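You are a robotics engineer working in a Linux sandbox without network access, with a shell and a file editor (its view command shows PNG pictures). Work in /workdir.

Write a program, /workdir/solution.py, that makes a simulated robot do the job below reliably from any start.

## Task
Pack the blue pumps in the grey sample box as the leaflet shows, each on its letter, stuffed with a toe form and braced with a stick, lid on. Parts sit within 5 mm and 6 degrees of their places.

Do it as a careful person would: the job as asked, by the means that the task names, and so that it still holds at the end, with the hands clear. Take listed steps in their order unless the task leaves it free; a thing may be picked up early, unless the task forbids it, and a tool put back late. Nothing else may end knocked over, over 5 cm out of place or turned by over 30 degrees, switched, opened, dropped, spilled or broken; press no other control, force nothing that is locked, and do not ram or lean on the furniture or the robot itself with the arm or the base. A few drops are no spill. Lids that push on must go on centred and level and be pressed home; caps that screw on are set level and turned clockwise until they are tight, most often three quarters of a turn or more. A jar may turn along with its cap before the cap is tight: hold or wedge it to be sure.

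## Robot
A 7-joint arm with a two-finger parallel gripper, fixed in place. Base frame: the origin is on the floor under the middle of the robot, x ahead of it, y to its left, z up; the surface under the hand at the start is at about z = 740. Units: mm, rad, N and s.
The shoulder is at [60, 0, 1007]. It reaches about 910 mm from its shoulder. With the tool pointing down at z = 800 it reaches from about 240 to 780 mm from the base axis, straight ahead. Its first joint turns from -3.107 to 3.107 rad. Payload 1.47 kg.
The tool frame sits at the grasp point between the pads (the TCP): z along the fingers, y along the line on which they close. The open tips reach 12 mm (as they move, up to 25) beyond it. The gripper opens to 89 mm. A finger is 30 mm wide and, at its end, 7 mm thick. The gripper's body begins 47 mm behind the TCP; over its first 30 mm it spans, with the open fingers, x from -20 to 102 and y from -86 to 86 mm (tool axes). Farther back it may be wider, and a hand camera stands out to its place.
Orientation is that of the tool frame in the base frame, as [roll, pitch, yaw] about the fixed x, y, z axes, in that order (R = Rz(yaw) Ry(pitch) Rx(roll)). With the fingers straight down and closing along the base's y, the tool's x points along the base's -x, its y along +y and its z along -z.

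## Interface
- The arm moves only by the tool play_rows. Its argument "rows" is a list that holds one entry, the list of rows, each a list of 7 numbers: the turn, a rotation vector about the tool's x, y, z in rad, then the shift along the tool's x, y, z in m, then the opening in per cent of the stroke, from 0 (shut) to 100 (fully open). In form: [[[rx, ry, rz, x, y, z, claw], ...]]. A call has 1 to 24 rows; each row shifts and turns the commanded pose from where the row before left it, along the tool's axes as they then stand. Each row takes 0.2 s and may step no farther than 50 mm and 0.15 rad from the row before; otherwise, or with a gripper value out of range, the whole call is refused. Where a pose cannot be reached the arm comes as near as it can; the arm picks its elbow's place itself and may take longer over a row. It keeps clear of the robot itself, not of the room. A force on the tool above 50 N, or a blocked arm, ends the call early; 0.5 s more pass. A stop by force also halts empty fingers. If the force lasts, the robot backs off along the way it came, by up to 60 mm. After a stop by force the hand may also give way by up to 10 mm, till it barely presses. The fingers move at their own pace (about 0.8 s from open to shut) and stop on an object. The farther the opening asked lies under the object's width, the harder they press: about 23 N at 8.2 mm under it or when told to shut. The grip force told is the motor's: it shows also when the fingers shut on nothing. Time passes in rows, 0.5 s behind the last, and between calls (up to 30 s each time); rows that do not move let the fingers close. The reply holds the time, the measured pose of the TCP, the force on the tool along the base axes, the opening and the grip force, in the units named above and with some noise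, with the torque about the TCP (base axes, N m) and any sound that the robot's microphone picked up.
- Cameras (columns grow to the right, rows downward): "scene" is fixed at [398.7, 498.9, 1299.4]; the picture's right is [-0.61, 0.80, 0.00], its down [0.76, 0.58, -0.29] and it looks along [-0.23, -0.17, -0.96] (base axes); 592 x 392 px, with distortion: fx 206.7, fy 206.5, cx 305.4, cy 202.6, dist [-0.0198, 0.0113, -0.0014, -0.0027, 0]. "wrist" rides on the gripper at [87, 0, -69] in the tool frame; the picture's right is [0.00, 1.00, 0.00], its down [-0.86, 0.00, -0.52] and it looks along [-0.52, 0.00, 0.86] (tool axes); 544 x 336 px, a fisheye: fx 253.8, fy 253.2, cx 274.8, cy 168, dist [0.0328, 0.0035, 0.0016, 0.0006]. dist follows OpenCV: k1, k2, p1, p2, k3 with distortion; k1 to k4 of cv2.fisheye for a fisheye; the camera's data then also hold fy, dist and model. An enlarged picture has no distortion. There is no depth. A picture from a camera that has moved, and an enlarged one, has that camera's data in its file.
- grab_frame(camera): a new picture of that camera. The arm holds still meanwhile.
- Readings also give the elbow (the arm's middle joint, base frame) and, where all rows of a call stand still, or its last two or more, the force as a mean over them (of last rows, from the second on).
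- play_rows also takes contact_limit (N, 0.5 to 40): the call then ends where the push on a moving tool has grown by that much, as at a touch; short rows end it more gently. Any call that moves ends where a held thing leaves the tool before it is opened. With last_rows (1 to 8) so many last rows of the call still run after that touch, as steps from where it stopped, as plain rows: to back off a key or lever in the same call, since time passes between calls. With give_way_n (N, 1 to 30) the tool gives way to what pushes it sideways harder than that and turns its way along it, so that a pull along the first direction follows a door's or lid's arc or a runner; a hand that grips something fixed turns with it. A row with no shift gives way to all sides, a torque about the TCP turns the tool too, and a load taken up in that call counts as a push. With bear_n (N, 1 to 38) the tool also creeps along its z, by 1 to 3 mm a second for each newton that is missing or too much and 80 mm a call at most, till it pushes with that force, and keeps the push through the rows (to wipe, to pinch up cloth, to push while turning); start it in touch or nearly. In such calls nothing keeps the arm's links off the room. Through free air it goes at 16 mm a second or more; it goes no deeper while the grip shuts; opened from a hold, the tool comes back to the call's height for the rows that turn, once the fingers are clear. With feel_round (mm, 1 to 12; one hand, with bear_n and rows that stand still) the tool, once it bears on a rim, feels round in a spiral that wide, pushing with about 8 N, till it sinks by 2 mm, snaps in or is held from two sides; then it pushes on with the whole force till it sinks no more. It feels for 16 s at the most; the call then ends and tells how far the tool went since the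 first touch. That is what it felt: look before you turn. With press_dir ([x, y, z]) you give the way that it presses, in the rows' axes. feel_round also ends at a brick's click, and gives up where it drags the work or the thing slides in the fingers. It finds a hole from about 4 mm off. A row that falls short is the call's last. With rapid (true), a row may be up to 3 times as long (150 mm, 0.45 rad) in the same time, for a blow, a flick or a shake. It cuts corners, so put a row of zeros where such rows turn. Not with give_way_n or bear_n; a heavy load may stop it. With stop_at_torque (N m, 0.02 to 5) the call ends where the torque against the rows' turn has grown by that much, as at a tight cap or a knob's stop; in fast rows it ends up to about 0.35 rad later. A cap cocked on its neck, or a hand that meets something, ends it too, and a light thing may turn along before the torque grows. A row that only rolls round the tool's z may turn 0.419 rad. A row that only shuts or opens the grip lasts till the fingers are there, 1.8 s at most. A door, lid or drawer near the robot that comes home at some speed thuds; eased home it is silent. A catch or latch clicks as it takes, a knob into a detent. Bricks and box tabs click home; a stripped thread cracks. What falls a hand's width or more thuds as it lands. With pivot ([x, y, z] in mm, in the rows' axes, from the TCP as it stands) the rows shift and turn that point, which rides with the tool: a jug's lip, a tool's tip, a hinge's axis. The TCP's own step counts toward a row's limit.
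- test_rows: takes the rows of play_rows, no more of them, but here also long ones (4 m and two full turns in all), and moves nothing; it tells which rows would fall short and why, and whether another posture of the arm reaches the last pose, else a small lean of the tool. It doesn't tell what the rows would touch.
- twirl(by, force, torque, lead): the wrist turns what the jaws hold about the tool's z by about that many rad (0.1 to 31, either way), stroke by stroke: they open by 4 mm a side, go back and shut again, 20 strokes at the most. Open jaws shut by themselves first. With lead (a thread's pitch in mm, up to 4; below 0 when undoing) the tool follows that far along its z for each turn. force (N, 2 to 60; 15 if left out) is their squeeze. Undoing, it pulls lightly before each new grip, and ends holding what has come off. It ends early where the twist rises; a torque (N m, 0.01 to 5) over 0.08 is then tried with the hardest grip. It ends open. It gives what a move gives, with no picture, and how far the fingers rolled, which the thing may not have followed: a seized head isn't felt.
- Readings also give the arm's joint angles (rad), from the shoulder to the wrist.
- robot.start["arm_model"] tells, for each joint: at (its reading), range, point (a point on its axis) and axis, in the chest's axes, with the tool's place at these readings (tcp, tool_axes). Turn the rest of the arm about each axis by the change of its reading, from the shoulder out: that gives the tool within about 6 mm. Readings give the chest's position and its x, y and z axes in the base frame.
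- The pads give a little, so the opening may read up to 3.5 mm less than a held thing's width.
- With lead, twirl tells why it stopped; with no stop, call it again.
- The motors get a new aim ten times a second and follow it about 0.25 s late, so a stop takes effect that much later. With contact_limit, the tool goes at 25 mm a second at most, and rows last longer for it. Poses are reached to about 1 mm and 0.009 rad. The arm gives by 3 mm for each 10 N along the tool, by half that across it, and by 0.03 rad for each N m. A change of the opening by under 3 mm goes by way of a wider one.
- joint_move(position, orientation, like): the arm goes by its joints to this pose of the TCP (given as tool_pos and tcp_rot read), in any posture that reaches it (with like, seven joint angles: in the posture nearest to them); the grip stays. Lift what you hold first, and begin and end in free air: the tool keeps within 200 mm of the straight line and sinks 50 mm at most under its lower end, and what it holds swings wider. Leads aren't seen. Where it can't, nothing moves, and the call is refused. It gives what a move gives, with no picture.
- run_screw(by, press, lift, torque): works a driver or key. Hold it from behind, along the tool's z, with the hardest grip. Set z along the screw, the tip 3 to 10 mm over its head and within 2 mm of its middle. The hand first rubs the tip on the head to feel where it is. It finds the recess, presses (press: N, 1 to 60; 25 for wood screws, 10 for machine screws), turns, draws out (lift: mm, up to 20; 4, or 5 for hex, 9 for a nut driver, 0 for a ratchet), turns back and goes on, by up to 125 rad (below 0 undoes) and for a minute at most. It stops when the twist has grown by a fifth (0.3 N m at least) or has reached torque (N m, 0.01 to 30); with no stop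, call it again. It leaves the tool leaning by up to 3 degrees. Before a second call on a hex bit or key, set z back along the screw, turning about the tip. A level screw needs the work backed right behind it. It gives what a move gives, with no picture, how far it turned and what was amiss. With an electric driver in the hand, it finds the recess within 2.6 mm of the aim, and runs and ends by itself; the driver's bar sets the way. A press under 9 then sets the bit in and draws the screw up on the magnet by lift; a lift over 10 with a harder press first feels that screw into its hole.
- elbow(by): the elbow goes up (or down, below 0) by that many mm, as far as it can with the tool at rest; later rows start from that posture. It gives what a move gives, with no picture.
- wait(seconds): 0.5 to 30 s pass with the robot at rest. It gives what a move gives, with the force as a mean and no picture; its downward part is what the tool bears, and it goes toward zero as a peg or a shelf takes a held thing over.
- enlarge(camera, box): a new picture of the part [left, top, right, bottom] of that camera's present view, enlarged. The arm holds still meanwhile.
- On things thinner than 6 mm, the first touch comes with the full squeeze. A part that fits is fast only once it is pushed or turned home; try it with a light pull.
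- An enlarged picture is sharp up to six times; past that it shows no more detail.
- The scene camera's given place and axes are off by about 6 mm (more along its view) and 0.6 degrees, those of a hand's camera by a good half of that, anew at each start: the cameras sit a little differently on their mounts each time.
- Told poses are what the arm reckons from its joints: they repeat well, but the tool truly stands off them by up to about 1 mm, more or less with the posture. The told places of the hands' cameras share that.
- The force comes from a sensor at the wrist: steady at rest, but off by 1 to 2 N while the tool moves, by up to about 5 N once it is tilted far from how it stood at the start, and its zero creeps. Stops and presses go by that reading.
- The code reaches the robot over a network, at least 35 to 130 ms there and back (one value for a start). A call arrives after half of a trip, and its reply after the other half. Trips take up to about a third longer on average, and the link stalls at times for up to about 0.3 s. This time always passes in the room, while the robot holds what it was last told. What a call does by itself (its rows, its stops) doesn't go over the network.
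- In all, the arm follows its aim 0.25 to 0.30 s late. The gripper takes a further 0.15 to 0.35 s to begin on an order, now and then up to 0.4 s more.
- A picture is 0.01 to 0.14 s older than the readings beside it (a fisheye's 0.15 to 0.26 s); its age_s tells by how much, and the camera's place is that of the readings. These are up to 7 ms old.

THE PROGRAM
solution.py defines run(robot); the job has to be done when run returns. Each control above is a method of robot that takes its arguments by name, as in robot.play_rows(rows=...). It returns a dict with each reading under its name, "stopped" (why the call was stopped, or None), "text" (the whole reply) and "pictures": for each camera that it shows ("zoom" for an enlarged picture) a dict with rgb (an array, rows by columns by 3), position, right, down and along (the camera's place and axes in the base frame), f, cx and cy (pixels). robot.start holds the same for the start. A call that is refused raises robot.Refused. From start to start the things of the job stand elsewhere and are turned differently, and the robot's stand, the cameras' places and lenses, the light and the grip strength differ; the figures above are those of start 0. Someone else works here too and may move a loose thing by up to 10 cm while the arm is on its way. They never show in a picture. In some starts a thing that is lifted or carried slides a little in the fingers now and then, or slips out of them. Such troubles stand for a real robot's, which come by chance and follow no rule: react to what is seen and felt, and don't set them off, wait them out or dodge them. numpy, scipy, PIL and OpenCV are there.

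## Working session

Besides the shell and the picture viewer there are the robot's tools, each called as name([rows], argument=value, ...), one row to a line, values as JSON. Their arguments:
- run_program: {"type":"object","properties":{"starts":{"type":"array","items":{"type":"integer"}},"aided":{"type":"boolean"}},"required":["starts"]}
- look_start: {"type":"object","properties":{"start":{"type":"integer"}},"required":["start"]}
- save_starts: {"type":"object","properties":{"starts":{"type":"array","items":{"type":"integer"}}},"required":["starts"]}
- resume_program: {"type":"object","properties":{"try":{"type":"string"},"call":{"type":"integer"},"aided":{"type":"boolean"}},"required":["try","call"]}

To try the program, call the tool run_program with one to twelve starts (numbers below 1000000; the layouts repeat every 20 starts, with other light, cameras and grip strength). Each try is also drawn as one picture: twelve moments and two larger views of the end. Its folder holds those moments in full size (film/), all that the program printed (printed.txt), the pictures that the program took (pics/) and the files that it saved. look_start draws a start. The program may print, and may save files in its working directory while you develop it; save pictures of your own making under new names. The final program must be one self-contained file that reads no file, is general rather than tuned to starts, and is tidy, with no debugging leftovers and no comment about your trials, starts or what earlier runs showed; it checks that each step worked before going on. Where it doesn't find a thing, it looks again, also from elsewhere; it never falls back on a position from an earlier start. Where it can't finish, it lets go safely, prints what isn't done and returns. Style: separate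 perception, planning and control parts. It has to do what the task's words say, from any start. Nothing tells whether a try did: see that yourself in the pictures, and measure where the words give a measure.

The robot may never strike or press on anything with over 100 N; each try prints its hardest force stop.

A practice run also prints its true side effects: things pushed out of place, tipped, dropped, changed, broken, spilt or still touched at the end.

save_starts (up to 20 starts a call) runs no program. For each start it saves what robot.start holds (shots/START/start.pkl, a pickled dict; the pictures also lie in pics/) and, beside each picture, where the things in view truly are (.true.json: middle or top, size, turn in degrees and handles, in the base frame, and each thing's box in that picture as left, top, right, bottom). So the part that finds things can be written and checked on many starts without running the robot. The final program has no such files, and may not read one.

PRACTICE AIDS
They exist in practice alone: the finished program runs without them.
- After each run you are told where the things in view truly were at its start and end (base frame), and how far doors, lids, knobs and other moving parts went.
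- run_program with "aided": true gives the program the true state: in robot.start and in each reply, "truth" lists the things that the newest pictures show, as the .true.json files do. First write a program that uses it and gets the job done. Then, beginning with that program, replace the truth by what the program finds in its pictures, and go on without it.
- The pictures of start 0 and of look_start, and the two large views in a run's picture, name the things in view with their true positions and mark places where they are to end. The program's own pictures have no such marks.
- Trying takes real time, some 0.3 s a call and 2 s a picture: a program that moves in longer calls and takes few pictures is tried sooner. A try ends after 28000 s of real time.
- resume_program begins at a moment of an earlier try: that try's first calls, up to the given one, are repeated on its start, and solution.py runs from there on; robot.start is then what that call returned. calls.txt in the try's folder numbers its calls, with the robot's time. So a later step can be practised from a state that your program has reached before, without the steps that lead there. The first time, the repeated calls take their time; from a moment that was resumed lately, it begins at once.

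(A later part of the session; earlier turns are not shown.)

```bash
cd /workdir; cat dev/src/30_vision.py
```

```text
# ======================================================================================
# Perception: cameras and model fitting
# ======================================================================================

# Brightness and two colour differences; the colour differences count more, since shade
# changes them less.
OPPONENT = np.array([[1 / 3, 1 / 3, 1 / 3], [1.6, -1.6, 0.0], [-0.8, -0.8, 1.6]], np.float32)
MOUNT_SPREAD = np.array([4.0, 4.0, 6.0, 0.007, 0.007, 0.007])
FINGERTIPS = Shape(fingertip_pieces())


def tint(rgb):
    """Logarithms of the brightness and of two colour ratios; shade changes only the first."""
    logs = np.log(np.asarray(rgb, np.float32) + 15)
    return logs @ np.array([[1 / 3, 1, -0.5], [1 / 3, -1, -0.5], [1 / 3, 0, 1]], np.float32)


TINTS = tint(PALETTE)
TINT_SPREADS = np.hypot((0.25, 0.022, 0.034), 0.3 * (TINTS - tint(COLOURS["floor"])) * (0.6, 1, 1))


def likeness(tints, colours):
    """From 0 to 1, how well tints agree with colours of the palette."""
    misfit = np.sum(((tints - TINTS[colours]) / TINT_SPREADS[colours]) ** 2, axis=-1)
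    return (1 / (1 + (misfit / 4) ** 2)).astype(np.float32)


class View:
    """One picture with its camera."""

    def __init__(self, picture, mount=np.zeros(6), tool=np.eye(4), opening=FULL_OPENING, tone=1.0):
        self.rgb, self.tool = np.asarray(picture["rgb"]), tool
        self.told = shift(*picture["position"])
        axes = np.array([picture["right"], picture["down"], picture["along"]], float).T
        self.told[:3, :3] = Rotation.from_matrix(axes).as_matrix()
        self.focal = np.array([picture["f"], picture.get("fy", picture["f"])], float)
        self.centre = np.array([picture["cx"], picture["cy"]], float) - 0.5
        self.fisheye = picture["dist"] if picture.get("model") == "fisheye" else None
        self.size = np.array(self.rgb.shape[1::-1])
        self.hand = [(Shape(blocks(hand_bounds(opening)[:-3], "hand")), tool)]
        self.remount(mount)
        self.retone(tone)

    def retone(self, tone):
        toned = (self.rgb * tone).astype(np.float32)
        self.cues = cv2.GaussianBlur(toned, (0, 0), 0.7) @ OPPONENT.T
        self.tints = tint(cv2.GaussianBlur(toned, (0, 0), 1.0))

    def remount(self, mount):
        self.pose = self.told @ motion(mount)
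        self.origin = self.pose[:3, 3]

    def _bend(self, angle):
        square = angle * angle
        k1, k2, k3, k4 = self.fisheye
        return 1 + square * (k1 + square * (k2 + square * (k3 + square * k4)))

    def pixels_of(self, local):
        """Pixels of points that are given in the camera's own axes."""
        if self.fisheye is None:
            flat = local[..., :2] / np.maximum(local[..., 2:], 1e-3)
        else:
            radius = np.linalg.norm(local[..., :2], axis=-1, keepdims=True) + 1e-9
            angle = np.arctan2(radius, local[..., 2:])
            flat = local[..., :2] / radius * angle * self._bend(angle)
        return flat * self.focal + self.centre

    def project(self, points):
        return self.pixels_of((np.asarray(points, float) - self.origin) @ self.pose[:3, :3])

    def rays(self, pixels):
        flat = (np.asarray(pixels, float) - self.centre) / self.focal
        if self.fisheye is None:
            local = np.concatenate([flat, np.ones_like(flat[..., :1])], axis=-1)
        else:
            bent = np.linalg.norm(flat, axis=-1, keepdims=True) + 1e-9
            angle = bent
            for _ in range(8):
                angle = bent / self._bend(angle)
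            local = np.concatenate([flat / bent * np.sin(angle), np.cos(angle)], axis=-1)
        return unit(local) @ self.pose[:3, :3].T

    def on_plane(self, pixels, z):
        rays = self.rays(pixels)
        return self.origin + rays * (z - self.origin[2]) / np.minimum(rays[..., 2:], -1e-3)

    def shows(self, pixels, margin=3):
        inside = np.all((pixels > margin) & (pixels < self.size - 1 - margin), axis=-1)
        if self.fisheye is not None:
            inside &= np.linalg.norm(pixels - self.centre, axis=-1) < 0.49 * self.size[0]
        return inside

    def lattice(self, step):
        """Evenly spaced pixels, in rows and columns."""
        return np.stack(np.meshgrid(*(np.arange(step / 2, n, step) for n in self.size)), axis=-1)

    def read(self, pixels, image=None):
        """The picture's values at a two-dimensional array of pixels."""
        pixels = np.clip(pixels, -1e4, 1e4).astype(np.float32)
        return cv2.remap(self.cues if image is None else image, pixels[..., 0], pixels[..., 1],
                         cv2.INTER_LINEAR, borderMode=cv2.BORDER_REPLICATE)


def cast(origin, rays, scene):
    """Depth, colour and number of the first of the scene's (shape, pose) that each ray meets."""
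    depth = np.full(len(rays), np.inf)
    colour = np.full(len(rays), COLOUR_INDEX["table"])
    owner = np.full(len(rays), -1)
    for number, (shape, pose) in enumerate(scene):
        eye = (origin - pose[:3, 3]) @ pose[:3, :3]
        local = rays @ pose[:3, :3]
        reach = shape.middle - eye
        near = np.flatnonzero(reach @ reach - np.maximum(local @ reach, 0) ** 2 < shape.radius ** 2)
        if not len(near):
            continue
        a, b, c = (shape.triangles - eye).transpose(1, 0, 2)
        volume = np.sum(a * np.cross(b, c), axis=1)
        walls = [np.cross(p, q).T * np.sign(volume) for p, q in ((a, b), (b, c), (c, a))]
        for part in np.array_split(near, 1 + len(near) * len(volume) // 400000):
            u, v, w = (local[part] @ wall for wall in walls)
            with np.errstate(divide="ignore", invalid="ignore"):
                hits = np.where((u >= 0) & (v >= 0) & (w > 0), np.abs(volume) / (u + v + w), np.inf)
            first = hits.argmin(axis=1)
            found = hits[np.arange(len(part)), first]
            closer = found < depth[part]
            part = part[closer]
            depth[part], colour[part], owner[part] = found[closer], shape.colours[first[closer]], number
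    return depth, colour, owner


class Outline:
    """Points on the edges of a shape that one view should show, and the steps found near them."""

    def __init__(self, view, shape, pose, others, reach, count=260):
        self.view = view
        a, b, left, right = shape.corners[shape.edges.T]
        eye = carry(inverse(pose), view.origin)
        across = np.cross(a - eye, b - eye)
        folds = np.sum(across * (left - eye), axis=1) * np.sum(across * (right - eye), axis=1) > 0
        facing = unit(np.cross(b - a, left - a))
        hollow = np.sum(facing * unit(right - a), axis=1) * np.sign(np.sum(facing * (eye - a), axis=1))
        edges = np.flatnonzero(folds | (shape.marked & (hollow < 0.02)))
        lengths = np.linalg.norm(np.cross(unit(a - eye), unit(b - eye)), axis=1)[edges]
        ends = np.cumsum(lengths)
        spacing = max(ends[-1] / (2.5 * count), 3 / view.focal[0])
        stations = np.arange(spacing / 2, ends[-1], spacing)
        slot = np.searchsorted(ends, stations)
        self.edges, self.shares = edges[slot], ((ends[slot] - stations) / lengths[slot])[:, None]
        along = (b - a)[self.edges]
        self.points = a[self.edges] + along * self.shares
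        world = carry(pose, self.points)
        self.pixels = view.project(world)
        tangents = unit(view.project(carry(pose, self.points + 0.2 * unit(along))) - self.pixels)
        self.normals = tangents @ np.array([[0.0, 1.0], [-1.0, 0.0]])
        self.depths = np.linalg.norm(world - view.origin, axis=1)
        self._keep(view.shows(self.pixels))
        self.scene = [(shape, pose), *others]
        self._keep(cast(view.origin, view.rays(self.pixels), self.scene)[0] > self.depths - 1.0)
        self._predict_steps()
        self._measure_steps(reach)

    def _keep(self, chosen):
        for name in ("edges", "shares", "points", "pixels", "normals", "depths"):
            setattr(self, name, getattr(self, name)[chosen])

    def _predict_steps(self):
        """Drops points next to something in front, and notes the colours to either side."""
        view = self.view
        sides = self.pixels + np.array([-3.5, -1.0, 1.0, 3.5])[:, None, None] * self.normals
        depth, colour, owner = (values.reshape(4, -1) for values in
                                cast(view.origin, view.rays(sides.reshape(-1, 2)), self.scene))
        clear = ~np.any((owner > 0) & (depth < self.depths - 4), axis=0)
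        clear &= np.any(owner[1:3] == 0, axis=0)
        self._keep(clear)
        self.steps = (PALETTE[colour[2]] - PALETTE[colour[1]])[clear] @ OPPONENT.T
        self.plain = np.linalg.norm(self.steps, axis=1) < 18

    def _measure_steps(self, reach):
        """For each point, how well the picture shows its step at each offset across the edge."""
        self.scales = self.view.focal[0] / self.depths
        self.strength = np.zeros((0, 3))
        self.offsets = np.arange(-1.0, 2.0)
        if not len(self.points):
            return
        half = int(np.clip(reach * np.median(self.scales), 3, 90))
        self.offsets = np.arange(-half, half + 1.0)
        line = self.pixels[:, None] + np.arange(-half - 1, half + 2)[:, None] * self.normals[:, None]
        tangents = self.normals[:, None, ::-1] * (1, -1)
        profile = sum(self.view.read(line + k * tangents) for k in (-1.5, 0, 1.5)) / 3
        slope = profile[:, 2:] - profile[:, :-2]
        expected = np.linalg.norm(self.steps, axis=1, keepdims=True)
        signed = np.einsum("nkc,nc->nk", slope, unit(self.steps))
        signed *= np.clip(signed / (np.linalg.norm(slope, axis=2) + 1e-6) / 0.6, 0, 1)
        response = np.where(self.plain[:, None], np.linalg.norm(slope, axis=2), signed.clip(0))
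        response *= self.view.shows(line[:, 1:-1], 1)
        self.strength = response ** 2 / (response ** 2 + (6 + 0.07 * expected) ** 2)
        self.response = response
        self.weights = np.where(self.plain, 0.4, 1.0)

    def match(self, width):
        """Each point's offset in pixels to its best step within about this width, and its worth."""
        if not len(self.points):
            return np.zeros(0), np.zeros(0)
        low, mid, high = self.response[:, :-2], self.response[:, 1:-1], self.response[:, 2:]
        spread = np.maximum(width * self.scales, 1.2)[:, None]
        worth = self.strength[:, 1:-1] * ((mid >= low) & (mid > high))
        best = np.argmax(worth * np.exp(-0.5 * (self.offsets[1:-1] / spread) ** 2), axis=1)
        low, mid, high, worth = (v[np.arange(len(best)), best] for v in (low, mid, high, worth))
        fine = np.clip(0.5 * (low - high) / np.minimum(low - 2 * mid + high, -1e-6), -0.5, 0.5)
        return self.offsets[1:-1][best] + fine, worth * (worth > 0.2)

    def colouring(self):
        """How well the shape's visible faces have their colours, pixel by pixel."""
        low, high = self.pixels.min(axis=0), self.pixels.max(axis=0)
        pixels = np.random.default_rng(0).uniform(low, high, (400, 2))
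        pixels = pixels[self.view.shows(pixels)]
        _, colours, owners = cast(self.view.origin, self.view.rays(pixels), self.scene)
        return likeness(self.view.read(pixels[None], self.view.tints)[0], colours)[owners == 0]

    def slide(self, pose, mount=np.eye(4)):
        """How far, in pixels across their edges, the points lie from where they were laid out."""
        local = carry(inverse(self.view.pose @ mount) @ pose, self.points)
        return np.sum((self.view.pixels_of(local) - self.pixels) * self.normals, axis=1)


class Guess:
    """A shape at a supposed pose, which a fit may move about `pivot` by roughly `spread`.

    The pose of a shape that rides with the tool is given in the tool's frame.
    """

    def __init__(self, shape, pose, spread, pivot=None, rides=False):
        self.shape, self.start, self.spread, self.rides = shape, pose, np.array(spread, float), rides
        self.pivot = shift(*pose[:3, 3]) if pivot is None else pivot
        self.step = np.zeros(6)
        self.seen = self.support = self.colour = 0.0

    def moved_by(self, step):
        return self.pivot @ motion(step * self.spread) @ inverse(self.pivot) @ self.start

    @property
    def pose(self):
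        return self.moved_by(self.step)

    @property
    def merit(self):
        """The share of the outline that lies on edges, less if little shows or its colours are wrong."""
        return self.support * self.seen / (self.seen + 8) * min(1, self.colour / 0.25)

    def placed(self, view, nudge=0.0):
        pose = self.moved_by(self.step + nudge)
        return view.tool @ pose if self.rides else pose

    def slopes(self, outline):
        """Pixels that each point of an outline slides for a unit step."""
        return np.stack([outline.slide(self.placed(outline.view, 0.01 * k)) for k in np.eye(6)], 1) / 0.01


def outlines(views, guesses, others, reach):
    """(guess's number, outline) for each guess in each view that shows some of it."""
    found = []
    for view in views:
        placed = [(guess.shape, guess.placed(view)) for guess in guesses]
        for k, guess in enumerate(guesses):
            around = placed[:k] + placed[k + 1:] + list(others) + view.hand
            if guess.shape is FINGERTIPS:
                around = []
            outline = Outline(view, *placed[k], around, reach)
            if len(outline.points) > 5:
                found.append((k, outline))
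    return found


def best_step(seen, slopes, tries=1500):
    """The step, within about two units, that lays the outlines' points on their strongest edges."""
    random = np.random.default_rng(0)
    leaders = np.zeros((1, 6))
    for scatter, slack in ((1.0, 2.0), (0.35, 1.2), (0.12, 0.7)):
        steps = leaders[np.arange(tries) % len(leaders)] + scatter * random.normal(size=(tries, 6))
        steps[:len(leaders)] = leaders
        gain = np.zeros(tries)
        for outline, slope in zip(seen, slopes):
            blur = max(slack * np.median(outline.scales), 0.8)
            kernel = np.exp(-0.5 * (np.arange(-12, 13) / blur) ** 2)
            padded = np.pad(outline.strength, ((0, 0), (13, 13)))
            soft = np.max([w * padded[:, k:k + len(outline.offsets) + 2] for k, w in enumerate(kernel)], axis=0)
            slots = np.clip(np.rint(steps @ slope.T) - outline.offsets[0] + 1, 0, soft.shape[1] - 1).astype(int)
            gain += soft[np.arange(len(soft)), slots] @ outline.weights
        gain *= 1 - 0.004 * np.sum(steps ** 2, axis=1)
        leaders = steps[np.argsort(-gain)[:12]]
    return leaders[0]


def settle(views, guesses, others, widths, mount=None):
    """Moves the guesses onto the edges near them; with `mount`, also refits the camera's seat."""
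    for width in widths:
        seen = outlines(views, guesses, others, 2.5 * width)
        if not seen:
            break
        rows, offsets, worths, noises, reaches = [], [], [], [], []
        for k, outline in seen:
            row = np.zeros((len(outline.points), len(guesses) + 1, 6))
            row[:, k] = guesses[k].slopes(outline)
            if mount is not None:
                row[:, -1] = mount_slopes(outline, guesses[k].placed(outline.view))
            offset, worth = outline.match(width)
            rows.append(row.reshape(len(row), -1))
            offsets.append(offset)
            worths.append(worth * outline.weights * min(1, 60 / len(row)))
            noises.append(np.hypot(0.4, 0.4 * outline.scales))
            reaches.append(np.maximum(0.7 * width * outline.scales, 0.9))
        rows, offsets, worths, noises, reaches = map(np.concatenate, (rows, offsets, worths, noises, reaches))
        so_far = np.concatenate([guess.step for guess in guesses]
                                + [np.zeros(6) if mount is None else mount / MOUNT_SPREAD])
        step = np.zeros(len(so_far))
        for _ in range(8):
            weights = worths / (noises * (1 + ((offsets - rows @ step) / reaches) ** 2)) ** 2
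            step = np.linalg.solve(rows.T @ (rows * weights[:, None]) + np.eye(len(step)),
                                   rows.T @ (weights * offsets) - so_far)
        for guess, change in zip(guesses, step.reshape(-1, 6)):
            guess.step = guess.step + change
        if mount is not None:
            mount = mount + step[-6:] * MOUNT_SPREAD
            for view in views:
                view.remount(mount)
    rate(views, guesses, others)
    return mount


def mount_slopes(outline, pose):
    return np.stack([outline.slide(pose, motion(0.01 * k * MOUNT_SPREAD)) for k in np.eye(6)], 1) / 0.01


def rate(views, guesses, others):
    """Notes how much of each guess's outline is in view, and what share of that lies on edges."""
    totals = np.zeros((len(guesses), 3))
    for k, outline in outlines(views, guesses, others, 3):
        offset, worth = outline.match(1.0)
        close = np.exp(-0.5 * (offset / np.maximum(1.1 * outline.scales, 1.0)) ** 2)
        total, colouring = outline.weights.sum(), outline.colouring()
        totals[k] += total, (worth * close) @ outline.weights, total * colouring.sum() / max(len(colouring), 1)
    for guess, (total, hit, coloured) in zip(guesses, totals):
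        guess.seen, guess.support, guess.colour = total, hit / max(total, 1e-6), coloured / max(total, 1e-6)


def fit(views, guess, others):
    """Searches round a guess for its shape, and settles it there."""
    reach = 2.2 * max(guess.spread[:3].max(), guess.spread[3:].max() * guess.shape.radius * 0.7)
    seen = [outline for _, outline in outlines(views, [guess], others, reach)]
    if seen:
        guess.step = guess.step + best_step(seen, [guess.slopes(outline) for outline in seen])
        settle(views, [guess], others, (2.5, 1.4, 0.9))
    return guess


def seat_camera(views):
    """A first estimate of how the camera sits on the hand, from where it sees the open fingers."""
    fingers = Guess(FINGERTIPS, np.eye(4), np.zeros(6), rides=True)
    mount = np.zeros(6)
    for _ in range(2):
        seen = [outline for _, outline in outlines(views, [fingers], [], 16)]
        shifts = np.array([1, 1, 1, 0, 0, 0])
        slopes = [mount_slopes(outline, outline.view.tool) * shifts for outline in seen]
        mount = mount + best_step(seen, slopes) * shifts * MOUNT_SPREAD
        for view in views:
            view.remount(mount)
    return settle(views, [fingers], [], (1.5, 0.8), mount)


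def white_balance(views, scene, colour):
    """Gains for red, green and blue that give what has a known colour in the scene that colour."""
    samples = []
    for view in views:
        pixels = view.lattice(4).reshape(-1, 2)
        _, colours, owners = cast(view.origin, view.rays(pixels), scene + view.hand * (colour != "hand"))
        pixels = pixels[(colours == COLOUR_INDEX[colour]) & (owners == 0) & view.shows(pixels)]
        if len(pixels):
            samples.append(view.read(pixels[None], cv2.GaussianBlur(view.rgb.astype(np.float32), (0, 0), 1.5))[0])
    return COLOURS[colour] / np.median(np.concatenate(samples), axis=0)


class Chart:
    """What several views show of a stretch of the table from above, at a series of heights."""

    UNSEEN = 0.15

    def __init__(self, views, middle, size, cell, hiding=()):
        self.views, self.cell = views, cell
        self.frame = middle @ shift(-size[0] / 2, -size[1] / 2)
        x, y = np.meshgrid(*(np.arange(0, extent, cell) for extent in size), indexing="ij")
        self.points = carry(self.frame, np.stack([x, y, 0 * x], axis=-1))
        self.open = [self._open_pixels(view, [*view.hand, *hiding]) for view in views]
        self.layers = {}

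    @staticmethod
    def _open_pixels(view, hiding):
        """Where the view shows a surface that things may lie on, rather than a known thing."""
        pixels = view.lattice(4)
        colours = cast(view.origin, view.rays(pixels.reshape(-1, 2)), hiding)[1].reshape(pixels.shape[:2])
        free = np.isin(colours, [COLOUR_INDEX[c] for c in ("table", "ground", "steel", "green", "floor", "print")])
        return cv2.resize((free & view.shows(pixels)).astype(np.float32), tuple(view.size.tolist()))

    def evidence(self, level, colour):
        """How much each cell of a level looks like a colour; steep views count most."""
        if level not in self.layers:
            points, self.layers[level] = self.points + 10 * level * UP, []
            for view, free in zip(self.views, self.open):
                pixels = view.project(points)
                weight = unit(view.origin - points)[..., 2].clip(0) ** 6 * view.shows(pixels)
                weight *= view.read(pixels, free) > 0.99
                self.layers[level].append((weight.astype(np.float32), view.read(pixels, view.tints)))
        total, weights, table = 0.003 * self.UNSEEN, 0.003, COLOUR_INDEX["table"]
        for weight, tints in self.layers[level]:
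            rival = 0 if colour == table else 0.8 * likeness(tints, table)
            total, weights = total + weight * likeness(tints, colour) * (1 - rival), weights + weight
        return total / weights

    def search(self, points, colours, count, twofold=False):
        """The likeliest poses, best first, for a pattern of coloured points."""
        reach = np.linalg.norm(points[:, :2], axis=1).max()
        pad, (rows, columns) = int(reach / self.cell) + 2, self.points.shape[:2]
        keys = list(zip(np.rint(points[:, 2] / 10).astype(int), colours))
        padded = {key: np.pad(self.evidence(*key), pad, constant_values=self.UNSEEN) for key in set(keys)}
        angles = np.arange(0, np.pi * (2 - twofold), min(rad(15), 2 * self.cell / reach))
        scores = np.zeros((len(angles), rows, columns), np.float32)
        for angle, score in zip(angles, scores):
            cells = np.rint(carry(turn(z=angle), points)[:, :2] / self.cell).astype(int) + pad
            for (i, j), key in zip(cells, keys):
                score += padded[key][i:i + rows, j:j + columns]
        poses = []
        for _ in range(count):
            k, i, j = np.unravel_index(scores.argmax(), scores.shape)
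            poses.append(self.frame @ shift(i * self.cell, j * self.cell) @ turn(z=angles[k]))
            near = int(np.ceil(0.3 * reach / self.cell))
            alike = np.abs(wrap((angles - angles[k]) * (1 + twofold))) < rad(35) * (1 + twofold)
            scores[alike, max(i - near, 0):i + near + 1, max(j - near, 0):j + near + 1] = -1
        return poses


def swatch(scene, margin, count=170):
    """Points on and round some shapes with the colours that they show from anywhere well above."""
    corners = np.concatenate([carry(pose, shape.corners) for shape, pose in scene])
    low, high = corners.min(axis=0), corners.max(axis=0)
    random = np.random.default_rng(0)
    border = 4 + 2 * margin + 0.25 * high[2]
    aims = random.uniform(low - (border, border, 0), high + (border, border, 0), (3000, 3))
    eyes = (low + high) / 2 + 3000 * np.array([(x, y, 1) for x in (-0.2, 0.2) for y in (-0.2, 0.2)])
    eye = eyes[random.integers(len(eyes), size=len(aims))]
    points, colours = np.zeros_like(aims), np.zeros(len(aims), int)
    for origin in eyes:
        mine = np.all(eye == origin, axis=1)
        rays = unit(aims[mine] - origin)
        depth, colours[mine], _ = cast(origin, rays, scene)
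        points[mine] = origin + rays * np.minimum(depth, (-1 - origin[2]) / rays[:, 2])[:, None]
    steady = np.all([cast(origin, unit(points - origin), scene)[1] == colours for origin in eyes], axis=0)
    points, colours = points[steady], colours[steady]
    odds = 1 / np.sqrt(np.bincount(colours))[colours]
    chosen = random.choice(len(points), count, replace=False, p=odds / odds.sum())
    return points[chosen], colours[chosen]




def table_swatch():
    """Coloured points to either side of the table's three free edges."""
    marks = []
    for gap_to_edge in (12, 30):
        for y in np.linspace(-TABLE_SIDE + 30, TABLE_SIDE - 30, 30):
            marks += [(gap_to_edge, y, "table"), (-gap_to_edge, y, "ground")]
        for x, (side, colour) in itertools.product(np.linspace(20, TABLE_DEPTH - 20, 16), ((1, "steel"), (-1, "green"))):
            marks += [(x, side * (TABLE_SIDE - gap_to_edge), "table"), (x, side * (TABLE_SIDE + gap_to_edge), colour)]
    return np.array([(x, y, 0) for x, y, _ in marks]), np.array([COLOUR_INDEX[colour] for *_, colour in marks])
```

```bash
cd /workdir; cat dev/src/25_parts.py; cat dev/log.py dev/res.py dev/s.sh dev/b.sh
```

```text
TABLE = 740.0
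SHOULDER = np.array([60.0, 0.0, 1007.0])
MIRROR = np.diag([1.0, -1.0, 1.0, 1.0])
HALF_TURN = turn(z=np.pi)

# The box's frame: origin under its middle, x toward the pockets, y toward the left pump.
BOX_LENGTH, BOX_WIDTH, BOX_HEIGHT, CARD = 316.0, 184.0, 94.0, 2.0
BAY_MIDDLE, BAY_END, SHOE_LANE = -23.0, 110.0, 45.5
POCKET_X, POCKET_Y, POCKET_TOP, POCKET_FLOOR = 133.0, 42.0, 61.0, 51.0
LID_LENGTH, LID_WIDTH, LID_HEIGHT = 325.0, 193.0, 32.0


def box_pieces():
    length, width = BOX_LENGTH - 2 * CARD, BOX_WIDTH - 2 * CARD
    pieces = sheet([centred(BOX_LENGTH, BOX_WIDTH, 0), centred(BOX_LENGTH, BOX_WIDTH, BOX_HEIGHT),
                    centred(length, width, BOX_HEIGHT), centred(length, width, CARD)],
                   ["charcoal", "rim", "lining"], closed=True)
    pieces += fan(centred(length, width, CARD), "floor")
    pieces += sheet([[(BAY_END, y, z) for y in (-width / 2, 0, width / 2)]
                     for z in (CARD, POCKET_TOP)], "lining")
    stations = np.array([0, 4, 12, 24, 36, 55, 75, 95, 115, 130, 145, 160, 175, 190, 210, 241.0])
    left = [2.5, 13.2, 21.1, 24.7, 26.1, 23, 20.6, 18.9, 17.1, 23.4, 27.5, 30.4, 29.4, 26.1, 16.9, 1]
    right = [3, 13.3, 21.5, 25.1, 26.4, 23.5, 20.8, 21.2, 23.5, 31.7, 37.4, 40.7, 39.5, 35.2, 23.2, 1.6]
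    sole = sheet([np.c_[stations - 120.5, edge, np.full(len(stations), CARD + 0.1)]
                  for edge in (left, np.negative(right))], "print")
    pieces += moved(sole, shift(BAY_MIDDLE, SHOE_LANE))
    pieces += moved(sole, shift(BAY_MIDDLE, -SHOE_LANE) @ HALF_TURN @ MIRROR)
    for side in (1, -1):
        mouth, floor = (centred(36, 58, z, POCKET_X, side * POCKET_Y) for z in (POCKET_TOP, POCKET_FLOOR))
        top = rectangle(BAY_END, length / 2, *sorted((0, side * width / 2)), POCKET_TOP)
        pieces += sheet([top, mouth, floor], ["floor", "lining"], closed=True) + fan(floor, "floor")
    return pieces


def box_solids():
    x, y = BOX_LENGTH / 2, BOX_WIDTH / 2
    return [(-x, x, y - CARD, y, 0, BOX_HEIGHT), (-x, x, -y, CARD - y, 0, BOX_HEIGHT),
            (x - CARD, x, -y, y, 0, BOX_HEIGHT), (-x, CARD - x, -y, y, 0, BOX_HEIGHT),
            (BAY_END, x, -y, y, 0, POCKET_TOP), (-x, x, -y, y, 0, CARD)]


# The box as it looks with the lid's shadow in it.
SHADED_BOX = Shape(tube([centred(BOX_LENGTH, BOX_WIDTH, z) for z in (0, BOX_HEIGHT)], "slate", "hand"))

DIVIDER_SOLIDS = [(-129.5, 129.5, -1.3, 1.3, 0, 70), (126.9, 129.5, -27.7, -1.3, 0, 70),
                  (-129.5, -126.9, 1.3, 27.7, 0, 70)]

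# The left pump, toe toward +x.  Sole: x, left edge, right edge, height.
SOLE = np.array([
    (-116, 7.5, 7.3, 42), (-111, 18.2, 17.9, 41.7), (-100, 23.3, 24, 42.1), (-85, 27, 25.1, 41.8),
    (-70, 24.7, 24.9, 40.6), (-55, 22.4, 21.7, 37.8), (-42, 20.8, 21.3, 33.5), (-26, 19.4, 21.6, 27.2),
    (-10, 17.6, 22.6, 20.3), (4, 19.4, 29, 15.7), (20, 27.5, 36.1, 10.8), (36, 30.8, 41.1, 7.1),
    (55, 28.2, 40.5, 5.5), (74, 25.1, 33.8, 5.1)])
# Heel cup from the back to the front: its foot, its bulge and its rim.
CUP = np.array([
    [(-121.2, 0, 39.1), (-124.8, 0, 59.9), (-117.6, 0, 82)],
    [(-116, 16, 39.6), (-118.8, 17.5, 61), (-113.8, 16, 81.6)],
    [(-102.8, 25.4, 39.8), (-104.8, 27.2, 57), (-104.1, 25, 78.9)],
    [(-84.9, 28.6, 42), (-85.4, 30.2, 55.1), (-85.9, 29.7, 70)],
    [(-64.3, 25.7, 36.4), (-64.7, 27.4, 47.2), (-65.1, 26.8, 56.6)],
    [(-45.5, 23.4, 32.2), (-46.4, 23.6, 37.2), (-46.3, 23.5, 36.7)]])
# Arches of the vamp: x at the sole and on top, left and right edge, lowest and highest z, fullness.
VAMP = [(7.1, 49.9, 23.3, 32.6, 13, 37.8, 0.84), (32.1, 56.8, 30.5, 39.8, 2.6, 36.3, 0.69),
        (46.7, 65.5, 31.3, 41.4, 1.1, 32.9, 0.85), (69.9, 75.9, 27, 35.7, 0.8, 29, 0.86),
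        (87.3, 90.5, 18.8, 25.4, 0.6, 23.2, 0.89), (106.9, 110.3, 8.4, 11.4, 0.8, 15.5, 0.85),
        (121.5, 121.9, 0.9, 1.4, 3.5, 10.6, 0.79)]
PUMP_SOLIDS = [(-124, -75, -29, 29, 0, 81), (-75, -45, -27, 27, 25, 58), (-45, 10, -24, 21, 8, 30),
               (10, 80, -40, 30, 0, 36), (80, 122, -18, 14, 0, 23)]


def arch(count, fullness):
    """Sideways and upward shares of the points of a rounded arch, and their angles."""
    angle = np.linspace(0, np.pi, count)
    return (np.sign(np.cos(angle)) * np.abs(np.cos(angle)) ** fullness,
            np.sin(angle).clip(0) ** fullness, angle)


def ring(count):
    angle = np.linspace(0, 2 * np.pi, count, endpoint=False)
    return np.cos(angle), np.sin(angle)


def pump_pieces():
    x, left, right, height = SOLE.T
    left, right = np.c_[x, left, height], np.c_[x, -right, height]
    pieces = sheet([left - 4.5 * UP, left, right, right - 4.5 * UP, left - 4.5 * UP], "black")
    foot, bulge, rim = np.concatenate([CUP[:0:-1] * (1, -1, 1), CUP]).transpose(1, 0, 2)
    wall = 2.5 * unit(np.c_[np.maximum(rim[:, 0], -92) - rim[:, 0], -rim[:, 1], np.zeros(len(rim))])
    pieces += sheet([foot, bulge, rim - 2 * UP, rim, rim + wall, bulge + wall, foot + wall + 4 * UP],
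                    ["black"] * 2 + ["blue"] * 4)
    arches = []
    for x_low, x_high, left, right, low, high, fullness in VAMP:
        across, up, angle = arch(13, fullness)
        flare = 0 if arches else 7.7 * np.sin(2 * angle)
        arches.append(np.c_[x_low + (x_high - x_low) * up,
                            (left - right + (left + right) * across) / 2 + flare, low + (high - low) * up])
    lining = [a + 2 * unit(((0, a[:, 1].mean(), a[:, 2].min()) - a) * (0, 1, 0.8)) for a in arches[:4]]
    pieces += sheet([*lining[::-1], *arches], ["black"] * 3 + ["blue"] * 7) + fan(lining[3], "black")
    cos, sin = ring(16)
    pieces += fan(np.c_[10.9 + 12.1 * cos, -4.1 + 12.1 * sin, 14.2 - 3.6 * cos], "white")
    cos, sin = ring(8)
    return pieces + tube([np.c_[x + r * cos, r * sin, np.full(8, z)] for x, r, z in
                          ((-93, 11.4, 0), (-93, 13.4, 18), (-95.7, 19.1, 37))], "blue")


def form_pieces():
    """The toe form, nose toward +x, with the fork at its back."""
    across, up, _ = arch(11, 0.9)
    sections = zip(np.linspace(-11.2, 31.5, 5), (24.3, 24.2, 21.5, 17, 10.1), (25, 23.7, 19.7, 14.9, 9.2))
    rings = [np.c_[np.full(11, x), w * across, h * up] for x, w, h in sections]
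    pieces = tube(rings[::-1], "pulp", "shade") + block(-30, -11.2, -5, 5, 12.5, 16, "shade", "lining")
    for side in (1, -1):
        pieces += block(-30, -10, *sorted((side * 5, side * 9)), 12.5, 30.5, "shade", "pulp")
    return pieces


def stick_pieces():
    cos, sin = ring(12)
    return tube([np.c_[np.full(12, x), 3.5 * cos, 3.5 * sin] for x in (-75, 75)], "cane")


def sachet_pieces():
    def outline(inset, z):
        x, y = 25 - inset, 15 - inset
        half = np.array([(x, y - 3, z), (x - 3, y, z), (3 - x, y, z), (-x, y - 3, z)])
        return np.concatenate([half, half * (-1, -1, 1)])

    rings = [outline(2.5, 0), outline(0, 4), outline(0, 13), outline(2.5, 16)]
    band = [[(x, y, z) for y, z in ((-14.6, 13.7), (-12.5, 16.1), (12.5, 16.1), (14.6, 13.7))] for x in (-7, 7)]
    return tube(rings, "white") + sheet(band, "band")


REST_SOLIDS = [(-85.5, 85.5, -38, 38, 0, 3.6), (45, 55, -38, 38, 3.6, 15), (-55, -45, -38, 38, 3.6, 15)]
NOTCHES = [shift(0, y, 19) for y in (22, -22)]

# The work place's frame: origin on the table's front edge, in its middle, x toward the wall.
TABLE_DEPTH, TABLE_SIDE = 498.5, 466.0
SHELF = (349.2, TABLE_DEPTH, -225, 225, 69, 80)
LEAFLET = shift(351.5, 0, 80) @ turn(y=np.arctan2(145, 287))


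def station_pieces():
    def slab(y0, y1, colour):
        return fan(rectangle(0, TABLE_DEPTH, y0, y1, 0), colour)

    return (slab(-TABLE_SIDE, TABLE_SIDE, "table") + slab(TABLE_SIDE, 560, "steel")
            + slab(-560, -TABLE_SIDE, "green") + block(*SHELF, "wood")
            + fan(rectangle(-90, 0, -TABLE_SIDE, TABLE_SIDE, 0), "ground")
            + moved(fan([(0, -210, 0), (0, 210, 0), (0, 210, 321), (0, -210, 321)], "paper"), LEAFLET))


def blocks(solids, colour, top=None):
    return [piece for solid in solids for piece in block(*solid, colour, top)]


class Solids:
    """Blocks, each as the pose of its middle and its half sizes."""

    def __init__(self, frames, halves):
        self.frames, self.halves = frames, halves

    @classmethod
    def within(cls, bounds):
        """From bounds that are given as x0, x1, y0, y1, z0, z1."""
        bounds = np.reshape(bounds, (-1, 3, 2)).astype(float)
        return cls(np.array([shift(*middle) for middle in bounds.mean(axis=2)]),
                   (bounds[..., 1] - bounds[..., 0]) / 2)

    def at(self, pose):
        return Solids(pose @ self.frames, self.halves)

    def __add__(self, other):
        return Solids(np.concatenate([self.frames, other.frames]), np.concatenate([self.halves, other.halves]))

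    def lowest(self):
        return np.min(self.frames[:, 2, 3] - np.sum(np.abs(self.frames[:, 2, :3]) * self.halves, axis=1))

    def clearance(self, body, poses):
        """The least gap, by separating axes, to another set of blocks that is taken through poses."""
        moving = (np.asarray(poses)[:, None] @ body.frames).reshape(-1, 4, 4)
        sizes = np.tile(body.halves, (len(poses), 1))
        offsets = np.einsum("fij,mfi->mfj", self.frames[:, :3, :3], moving[:, None, :3, 3] - self.frames[:, :3, 3])
        rough = np.max(np.abs(offsets) - self.halves, axis=2) - np.linalg.norm(sizes, axis=1)[:, None]
        m, f = np.nonzero(rough < 40)
        t, a, b = offsets[m, f], self.halves[f], sizes[m]
        r = self.frames[f, :3, :3].transpose(0, 2, 1) @ moving[m, :3, :3]
        s = np.abs(r)
        one, two = [1, 2, 0], [2, 0, 1]
        crossed = (np.abs(t[:, two, None] * r[:, one] - t[:, one, None] * r[:, two])
                   - a[:, one, None] * s[:, two] - a[:, two, None] * s[:, one]
                   - b[:, None, one] * s[:, :, two] - b[:, None, two] * s[:, :, one])
        crossed = np.where(s < 0.995, crossed / np.sqrt(1 - np.minimum(s, 0.995) ** 2), -np.inf)
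        gaps = np.c_[np.abs(t) - a - np.einsum("nij,nj->ni", s, b),
                     np.abs(np.einsum("ni,nij->nj", t, r)) - b - np.einsum("ni,nij->nj", a, s),
                     crossed.reshape(-1, 9)]
        return gaps.max(axis=1).min(initial=40.0)


class Part:
    """A thing of the job: what it looks like, the room that it takes, and where it is."""

    def __init__(self, name, pieces, bounds=None, twofold=False, rests=(np.eye(4),)):
        self.name, self.shape, self.twofold, self.rests = name, Shape(pieces), twofold, rests
        self.solids = Solids.within(np.c_[self.shape.low, self.shape.high] if bounds is None else bounds)
        self.symmetries = [np.eye(4), HALF_TURN] if twofold else [np.eye(4)]
        self.pose = self.host = self.twin = None

    def nearest(self, pose, other):
        """Of the poses in which the part looks as in `pose`, the one most like `other`."""
        return min((pose @ symmetry for symmetry in self.symmetries), key=lambda p: gap(p, other)[1])


class Kit:
    """All the things of the job; `load` is the one in the hand and `hold` its pose there."""

    def __init__(self):
        x0, x1, y0, y1, z0, z1 = SHELF
        self.station = Part("table", station_pieces(), [
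            (0, TABLE_DEPTH, -TABLE_SIDE, TABLE_SIDE, -40, 0), (TABLE_DEPTH - 3, 600, -900, 900, 0, 900),
            (x0 - 3, x1, y0 - 3, y1 + 3, z0 - 3, z1 + 3),
            (-160, TABLE_DEPTH, TABLE_SIDE + 10, 900, -40, 5), (-160, TABLE_DEPTH, -900, -TABLE_SIDE - 10, -40, 5)])
        self.station.solids += Solids.within([-6, 200, -216, 216, 0, 327]).at(LEAFLET)
        self.box = Part("box", box_pieces(), box_solids())
        self.divider = Part("divider", blocks(DIVIDER_SOLIDS, "kraft", "cut"), DIVIDER_SOLIDS, True)
        mirrored = [(x0, x1, -y1, -y0, z0, z1) for x0, x1, y0, y1, z0, z1 in PUMP_SOLIDS]
        self.pumps = [Part("left pump", pump_pieces(), PUMP_SOLIDS),
                      Part("right pump", moved(pump_pieces(), MIRROR), mirrored)]
        self.forms = [Part("toe form", form_pieces(), [(-11, 31, -24, 24, 0, 24), (-30, -10, -9, 9, 12, 30)])
                      for _ in range(2)]
        self.rest = Part("stick rest", blocks(REST_SOLIDS, "wood"), REST_SOLIDS, True)
        self.sticks = [Part("stick", stick_pieces(), twofold=True, rests=[shift(z=3.5)]) for _ in range(2)]
        self.carton = Part("carton", block(-26, 26, -15, 15, 0, 24, "red"), twofold=True)
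        self.sachet = Part("sachet", sachet_pieces(), twofold=True)
        self.lid = Part("lid", block(-LID_LENGTH / 2, LID_LENGTH / 2, -LID_WIDTH / 2, LID_WIDTH / 2,
                                     0, LID_HEIGHT, "charcoal", "slate"), twofold=True)
        for one, other in (self.pumps, self.forms, self.sticks):
            one.twin, other.twin = other, one
        self.parts = [self.station, self.box, self.lid, self.divider, *self.pumps, self.rest,
                      *self.sticks, self.carton, self.sachet, *self.forms]
        self.load = self.hold = None

    def riders(self, part):
        """The parts that were packed into this one."""
        packed = [other for other in self.parts if other.host is part]
        return packed + [inner for other in packed for inner in self.riders(other)]

    def known(self, *but):
        """The parts whose place is known, but for some and what is packed into those."""
        left_out = [*but, *(rider for part in but if part for rider in self.riders(part))]
        return [part for part in self.parts if part.pose is not None and part not in left_out]

    def move(self, part, pose):
        for rider in self.riders(part):
            rider.pose = pose @ inverse(part.pose) @ rider.pose
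        part.pose = pose


FULL_OPENING = 88.9


def finger_reach(opening):
    """How far the finger tips reach past the tool's origin."""
    return np.sqrt(55.0 ** 2 - (opening / 2 - 9) ** 2) - 30.0


def hand_bounds(opening):
    """Blocks that hold the fingers, the gripper and last its camera, in the tool's frame."""
    tip, inner = finger_reach(opening), opening / 2
    finger = [(-15.5, 15.5, inner, inner + 7, tip - 39, tip)]
    for half, thickness, low, high in ((7.5, 14, 11, 41), (12, 19, 41, 46), (14, 26, 46, 52),
                                       (16, 33, 52, 59), (19, 44, 59, 64), (19, 52, 64, tip + 77)):
        finger.append((-half, half, inner, min(inner + thickness, 86), tip - high, tip - low))
    mirrored = [(x0, x1, -y1, -y0, z0, z1) for x0, x1, y0, y1, z0, z1 in finger]
    return finger + mirrored + [(-20, 40, -52, 52, -77, -47), (-40, 40, -60, 60, -150, -77),
                                (-48, 48, -48, 48, -300, -150), (40, 104, -22, 22, -110, -52)]


def fingertip_pieces():
    """The ends of the fully open fingers, which serve to find how the camera sits."""
    x, z = np.array([(-15.5, -26.8), (-15.5, 10.5), (-13.7, 12.2), (13.7, 12.2), (15.5, 10.5), (15.5, -26.8)]).T
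    finger = tube([np.c_[x, np.full(6, y), z] for y in (44.9, 51.6)], "hand")
    finger += block(-7.4, 7.4, 51.6, 58.6, -34, 1.3, "hand")
    return finger + moved(finger, MIRROR)


# ---- dev logging (monkeypatch)
exec(open('/workdir/dev/aid.py').read())
import pickle,traceback,time as _t
class LG: f=None; P=None; T=None; D=[]; depth=0; n=0
def log(*a):
    LG.f.write(f"[{LG.P.arm.reply['time']:.0f}|{LG.n}] "+' '.join(map(str,a))+'\n'); LG.f.flush()
def terr(part,pose=None):
    pose=part.pose if pose is None else pose
    c=[q for q in LG.T.parts if q.name==part.name and q.pose is not None]
    if not c or pose is None: return '-'
    q=min(c,key=lambda q:gap(q.pose,pose)[0]); e=min((inverse(q.pose@s)@pose for s in part.symmetries),key=lambda e:abs(heading(e)))
    return f"({e[0,3]:.1f},{e[1,3]:.1f},{e[2,3]:.1f},{np.degrees(heading(e)):.1f}|t{np.degrees(tilt(pose)):.0f}/{q.truth.get('tilt')})"
_note=Arm._note
NAMES={'divider':'box divider','left pump':'left blue pump','right pump':'right blue pump','toe form':'pulp toe form','stick':'shoe stick','carton':'heel tip carton','sachet':'drying sachet','lid':'sample box lid'}
LG.rel=None; LG.W={}
def watch(arm,T):
    k=LG.P.kit; held=None
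    if k.load:
        c=carry(arm.pose@k.hold,k.load.shape.middle); C=[t for t in T if t['name']==NAMES[k.load.name]]
        if C:
            held=min(C,key=lambda t:np.linalg.norm(c-t['centre'])); rel=carry(inverse(arm.pose),held['centre'])
            if LG.rel is not None and np.linalg.norm(rel-LG.rel)>2.5: log('  SLIDE',k.load.name,rel-LG.rel,'at',carry(inverse(k.station.pose),held['centre']).round(),'tilt',held.get('tilt'))
            LG.rel=rel
    else: LG.rel=None
    for t in T:
        if t is held or sum(u['name']==t['name'] for u in T)>1 or t['name'] in('pulp toe form','shoe stick'): LG.W.pop(t['name'],0); continue
        o=LG.W.get(t['name']); c=np.array(t['centre'],float); LG.W[t['name']]=c
        if o is not None and np.linalg.norm(c-o)>8: log('  MOVED',t['name'],c-o,'tilt',t.get('tilt'))
def note(s,r):
    _note(s,r); LG.n+=1
    if LG.P and 'truth' in r: watch(s,r['truth'])
    if s.stopped and LG.P: log('  STOP',s.stopped[11:58],'F',s.force,'w',s.opening)
def picture(s):
    r=LG.r=s.robot.grab_frame(camera='wrist'); LG.n+=1
    if 'truth' in r:
        for p in LG.T.parts[1:]:
            if sum(t['name']==getattr(p,'truth',{}).get('name') for t in r['truth'])==2: p.pose=None
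        take_truth(LG.T,r['truth'])
    return r['pictures']['wrist']
Arm._note=note; Arm.picture=picture
_fo=Arm.follow
def fo(s,poses,step=48.0,**o):
    r=_fo(s,poses,step,**o); d,a=gap(s.pose,poses[-1])
    if r and (d>2.5 or a>.02) and 'bear_n' not in o: log(f'  short {d:.1f} {a:.3f} q',np.degrees(s.joints).round().astype(int))
    return r
Arm.follow=fo
_so=Arm.set_opening
def so(s,o):
    _so(s,o)
    if o==0: log('  shut',s.opening)
Arm.set_opening=so
_look=Packer.look
def look(s):
    v=_look(s); k=s.kit
    LG.D.append(dict(pic=LG.r['pictures']['wrist'],tool=s.arm.pose.copy(),opening=s.arm.opening,truth=LG.r.get('truth'),n=LG.n,poses=[p.pose for p in k.parts],hosts=[k.parts.index(p.host) if p.host else None for p in k.parts],load=k.parts.index(k.load) if k.load else None,hold=k.hold,mount=s.eye.mount,tone=s.eye.tone))
    return v
Packer.look=look
_fit=fit
def fit(views,guess,others):
    g=_fit(views,guess,others); LG.G.append(g); return g
LG.G=[]
def wrap_eye(name):
    f=getattr(Eye,name)
    def g(s,*a,**k):
        LG.G=[]; h=s.kit.hold; x=''; r=f(s,*a,**k); p=s.kit.load if name=='refit_load' else s.kit.lid if name=='find_lid_on_box' else a[0]
        b=max(LG.G,key=lambda g:g.merit)
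        if name=='refit_load': x=f'dh {(s.kit.hold[:3,3]-h[:3,3])} {np.degrees(rotation_vector(s.kit.hold@inverse(h)))}'
        if name=='still_there': x='fit'+terr(p,b.pose)
        if len(LG.D)>6 or not r: log(f'  #{len(LG.D)-1}',name[:5],p.name,'OK' if r else 'FAIL',f'm{b.merit:.2f} n{b.seen:.0f} c{b.colour:.2f}',terr(p),x)
        return r
    setattr(Eye,name,g)
for n_ in ('locate','track','refit_load','still_there','find_lid_on_box'): wrap_eye(n_)
def wrap_job(name,after=None):
    f=getattr(Packer,name)
    def g(s,*a,**k):
        t=a[0] if a and isinstance(a[0],Task) else None
        if not after: log(name.upper(),t.part.name if t else '')
        try: return f(s,*a,**k)
        finally:
            if after: log(name.upper(),after(s,t))
    setattr(Packer,name,g)
def true_misfit(s,t):
    def tr(p):
        c=[q for q in LG.T.parts if q.name==p.name and q.pose is not None]
        return min(c,key=lambda q:gap(q.pose,p.pose)[0]).pose if c else p.pose
    seat=tr(t.host)@t.seat; e=inverse(seat)@t.part.nearest(tr(t.part),seat); m=inverse(t.host.pose@t.seat)@t.part.nearest(t.part.pose,t.host.pose@t.seat)
    return f'{t.part.name} est {m[:3,3]} {np.degrees(heading(m)):.1f} true {e[:3,3]} {np.degrees(heading(e)):.1f}'
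for n_ in ('drag','fetch','deliver','press_lid','turn_box','nudge_lid'): wrap_job(n_)
wrap_job('verify',true_misfit)
wrap_job('survey',lambda s,t:' '.join(p.name[:7]+terr(p).split('|')[0] for p in s.kit.parts[1:]))
_init=Packer.__init__
def init(s,r): _init(s,r); LG.P=s
Packer.__init__=init
_run=run
def run(robot):
    global print
    LG.f=open('log.txt','w'); LG.T=Kit(); LG.D=[]; LG.n=-1; LG.P=None
    print=lambda *a: log('PRINT',' '.join(map(str,a))[:90])
    try: _run(robot)
    except Exception: log('CRASH',traceback.format_exc()[-900:])
    finally:
        log('END cpu',round(_t.process_time())); pickle.dump(LG.D,open('data.pkl','wb'))
# resume support: RES=(run name, call)
def _survey(s):
    import glob
    D=pickle.load(open(glob.glob(f'/workdir/runs/{RES[0]}*/data.pkl')[0],'rb')); e=[e for e in D if e['n']<=RES[1]][-1]; k=s.kit; LG.D[:]=D[:7]; LG.n=RES[1]
    for p,T,h in zip(k.parts,e['poses'],e['hosts']): p.pose=T; p.host=None if h is None else k.parts[h]
    if e['load'] is not None: k.load=k.parts[e['load']]; k.hold=e['hold']
    s.eye.mount=e['mount']; s.eye.tone=e['tone']; s.arm.claw=0. if k.load else 100*s.arm.opening/88.9
    if len(RES)>2: RES[2](s)
Packer.survey=_survey
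_co=Packer.carry_out
Packer.carry_out=lambda s,t: None if t.part.host else _co(s,t)
_run2=run
def run(robot):
    robot.start=dict(robot.wait(seconds=.5)); robot.start['arm_model']=pickle.load(open('/workdir/shots/19/start.pkl','rb'))['arm_model']; _run2(robot)
#!/bin/bash
# summary of a batch: dev/s.sh 023
for d in /workdir/runs/$1_*; do echo "== $(basename $d)"; grep -E "PRINT|FAIL|CRASH|END|Error|NUDGE|TURN_BOX|SLIDE|MOVED" $d/log.txt | sed -E 's/Once more: //; s/PRINT //; s/: the force on the tool.*/ force/; s/; the comm.*//; s/  +/ /g' | cut -c1-${2:-100} | head -${3:-12}; done
#!/bin/bash
cd /workdir; cat dev/src/*.py "$@" > solution.py; python3 -c "import solution" && wc -l solution.py
```

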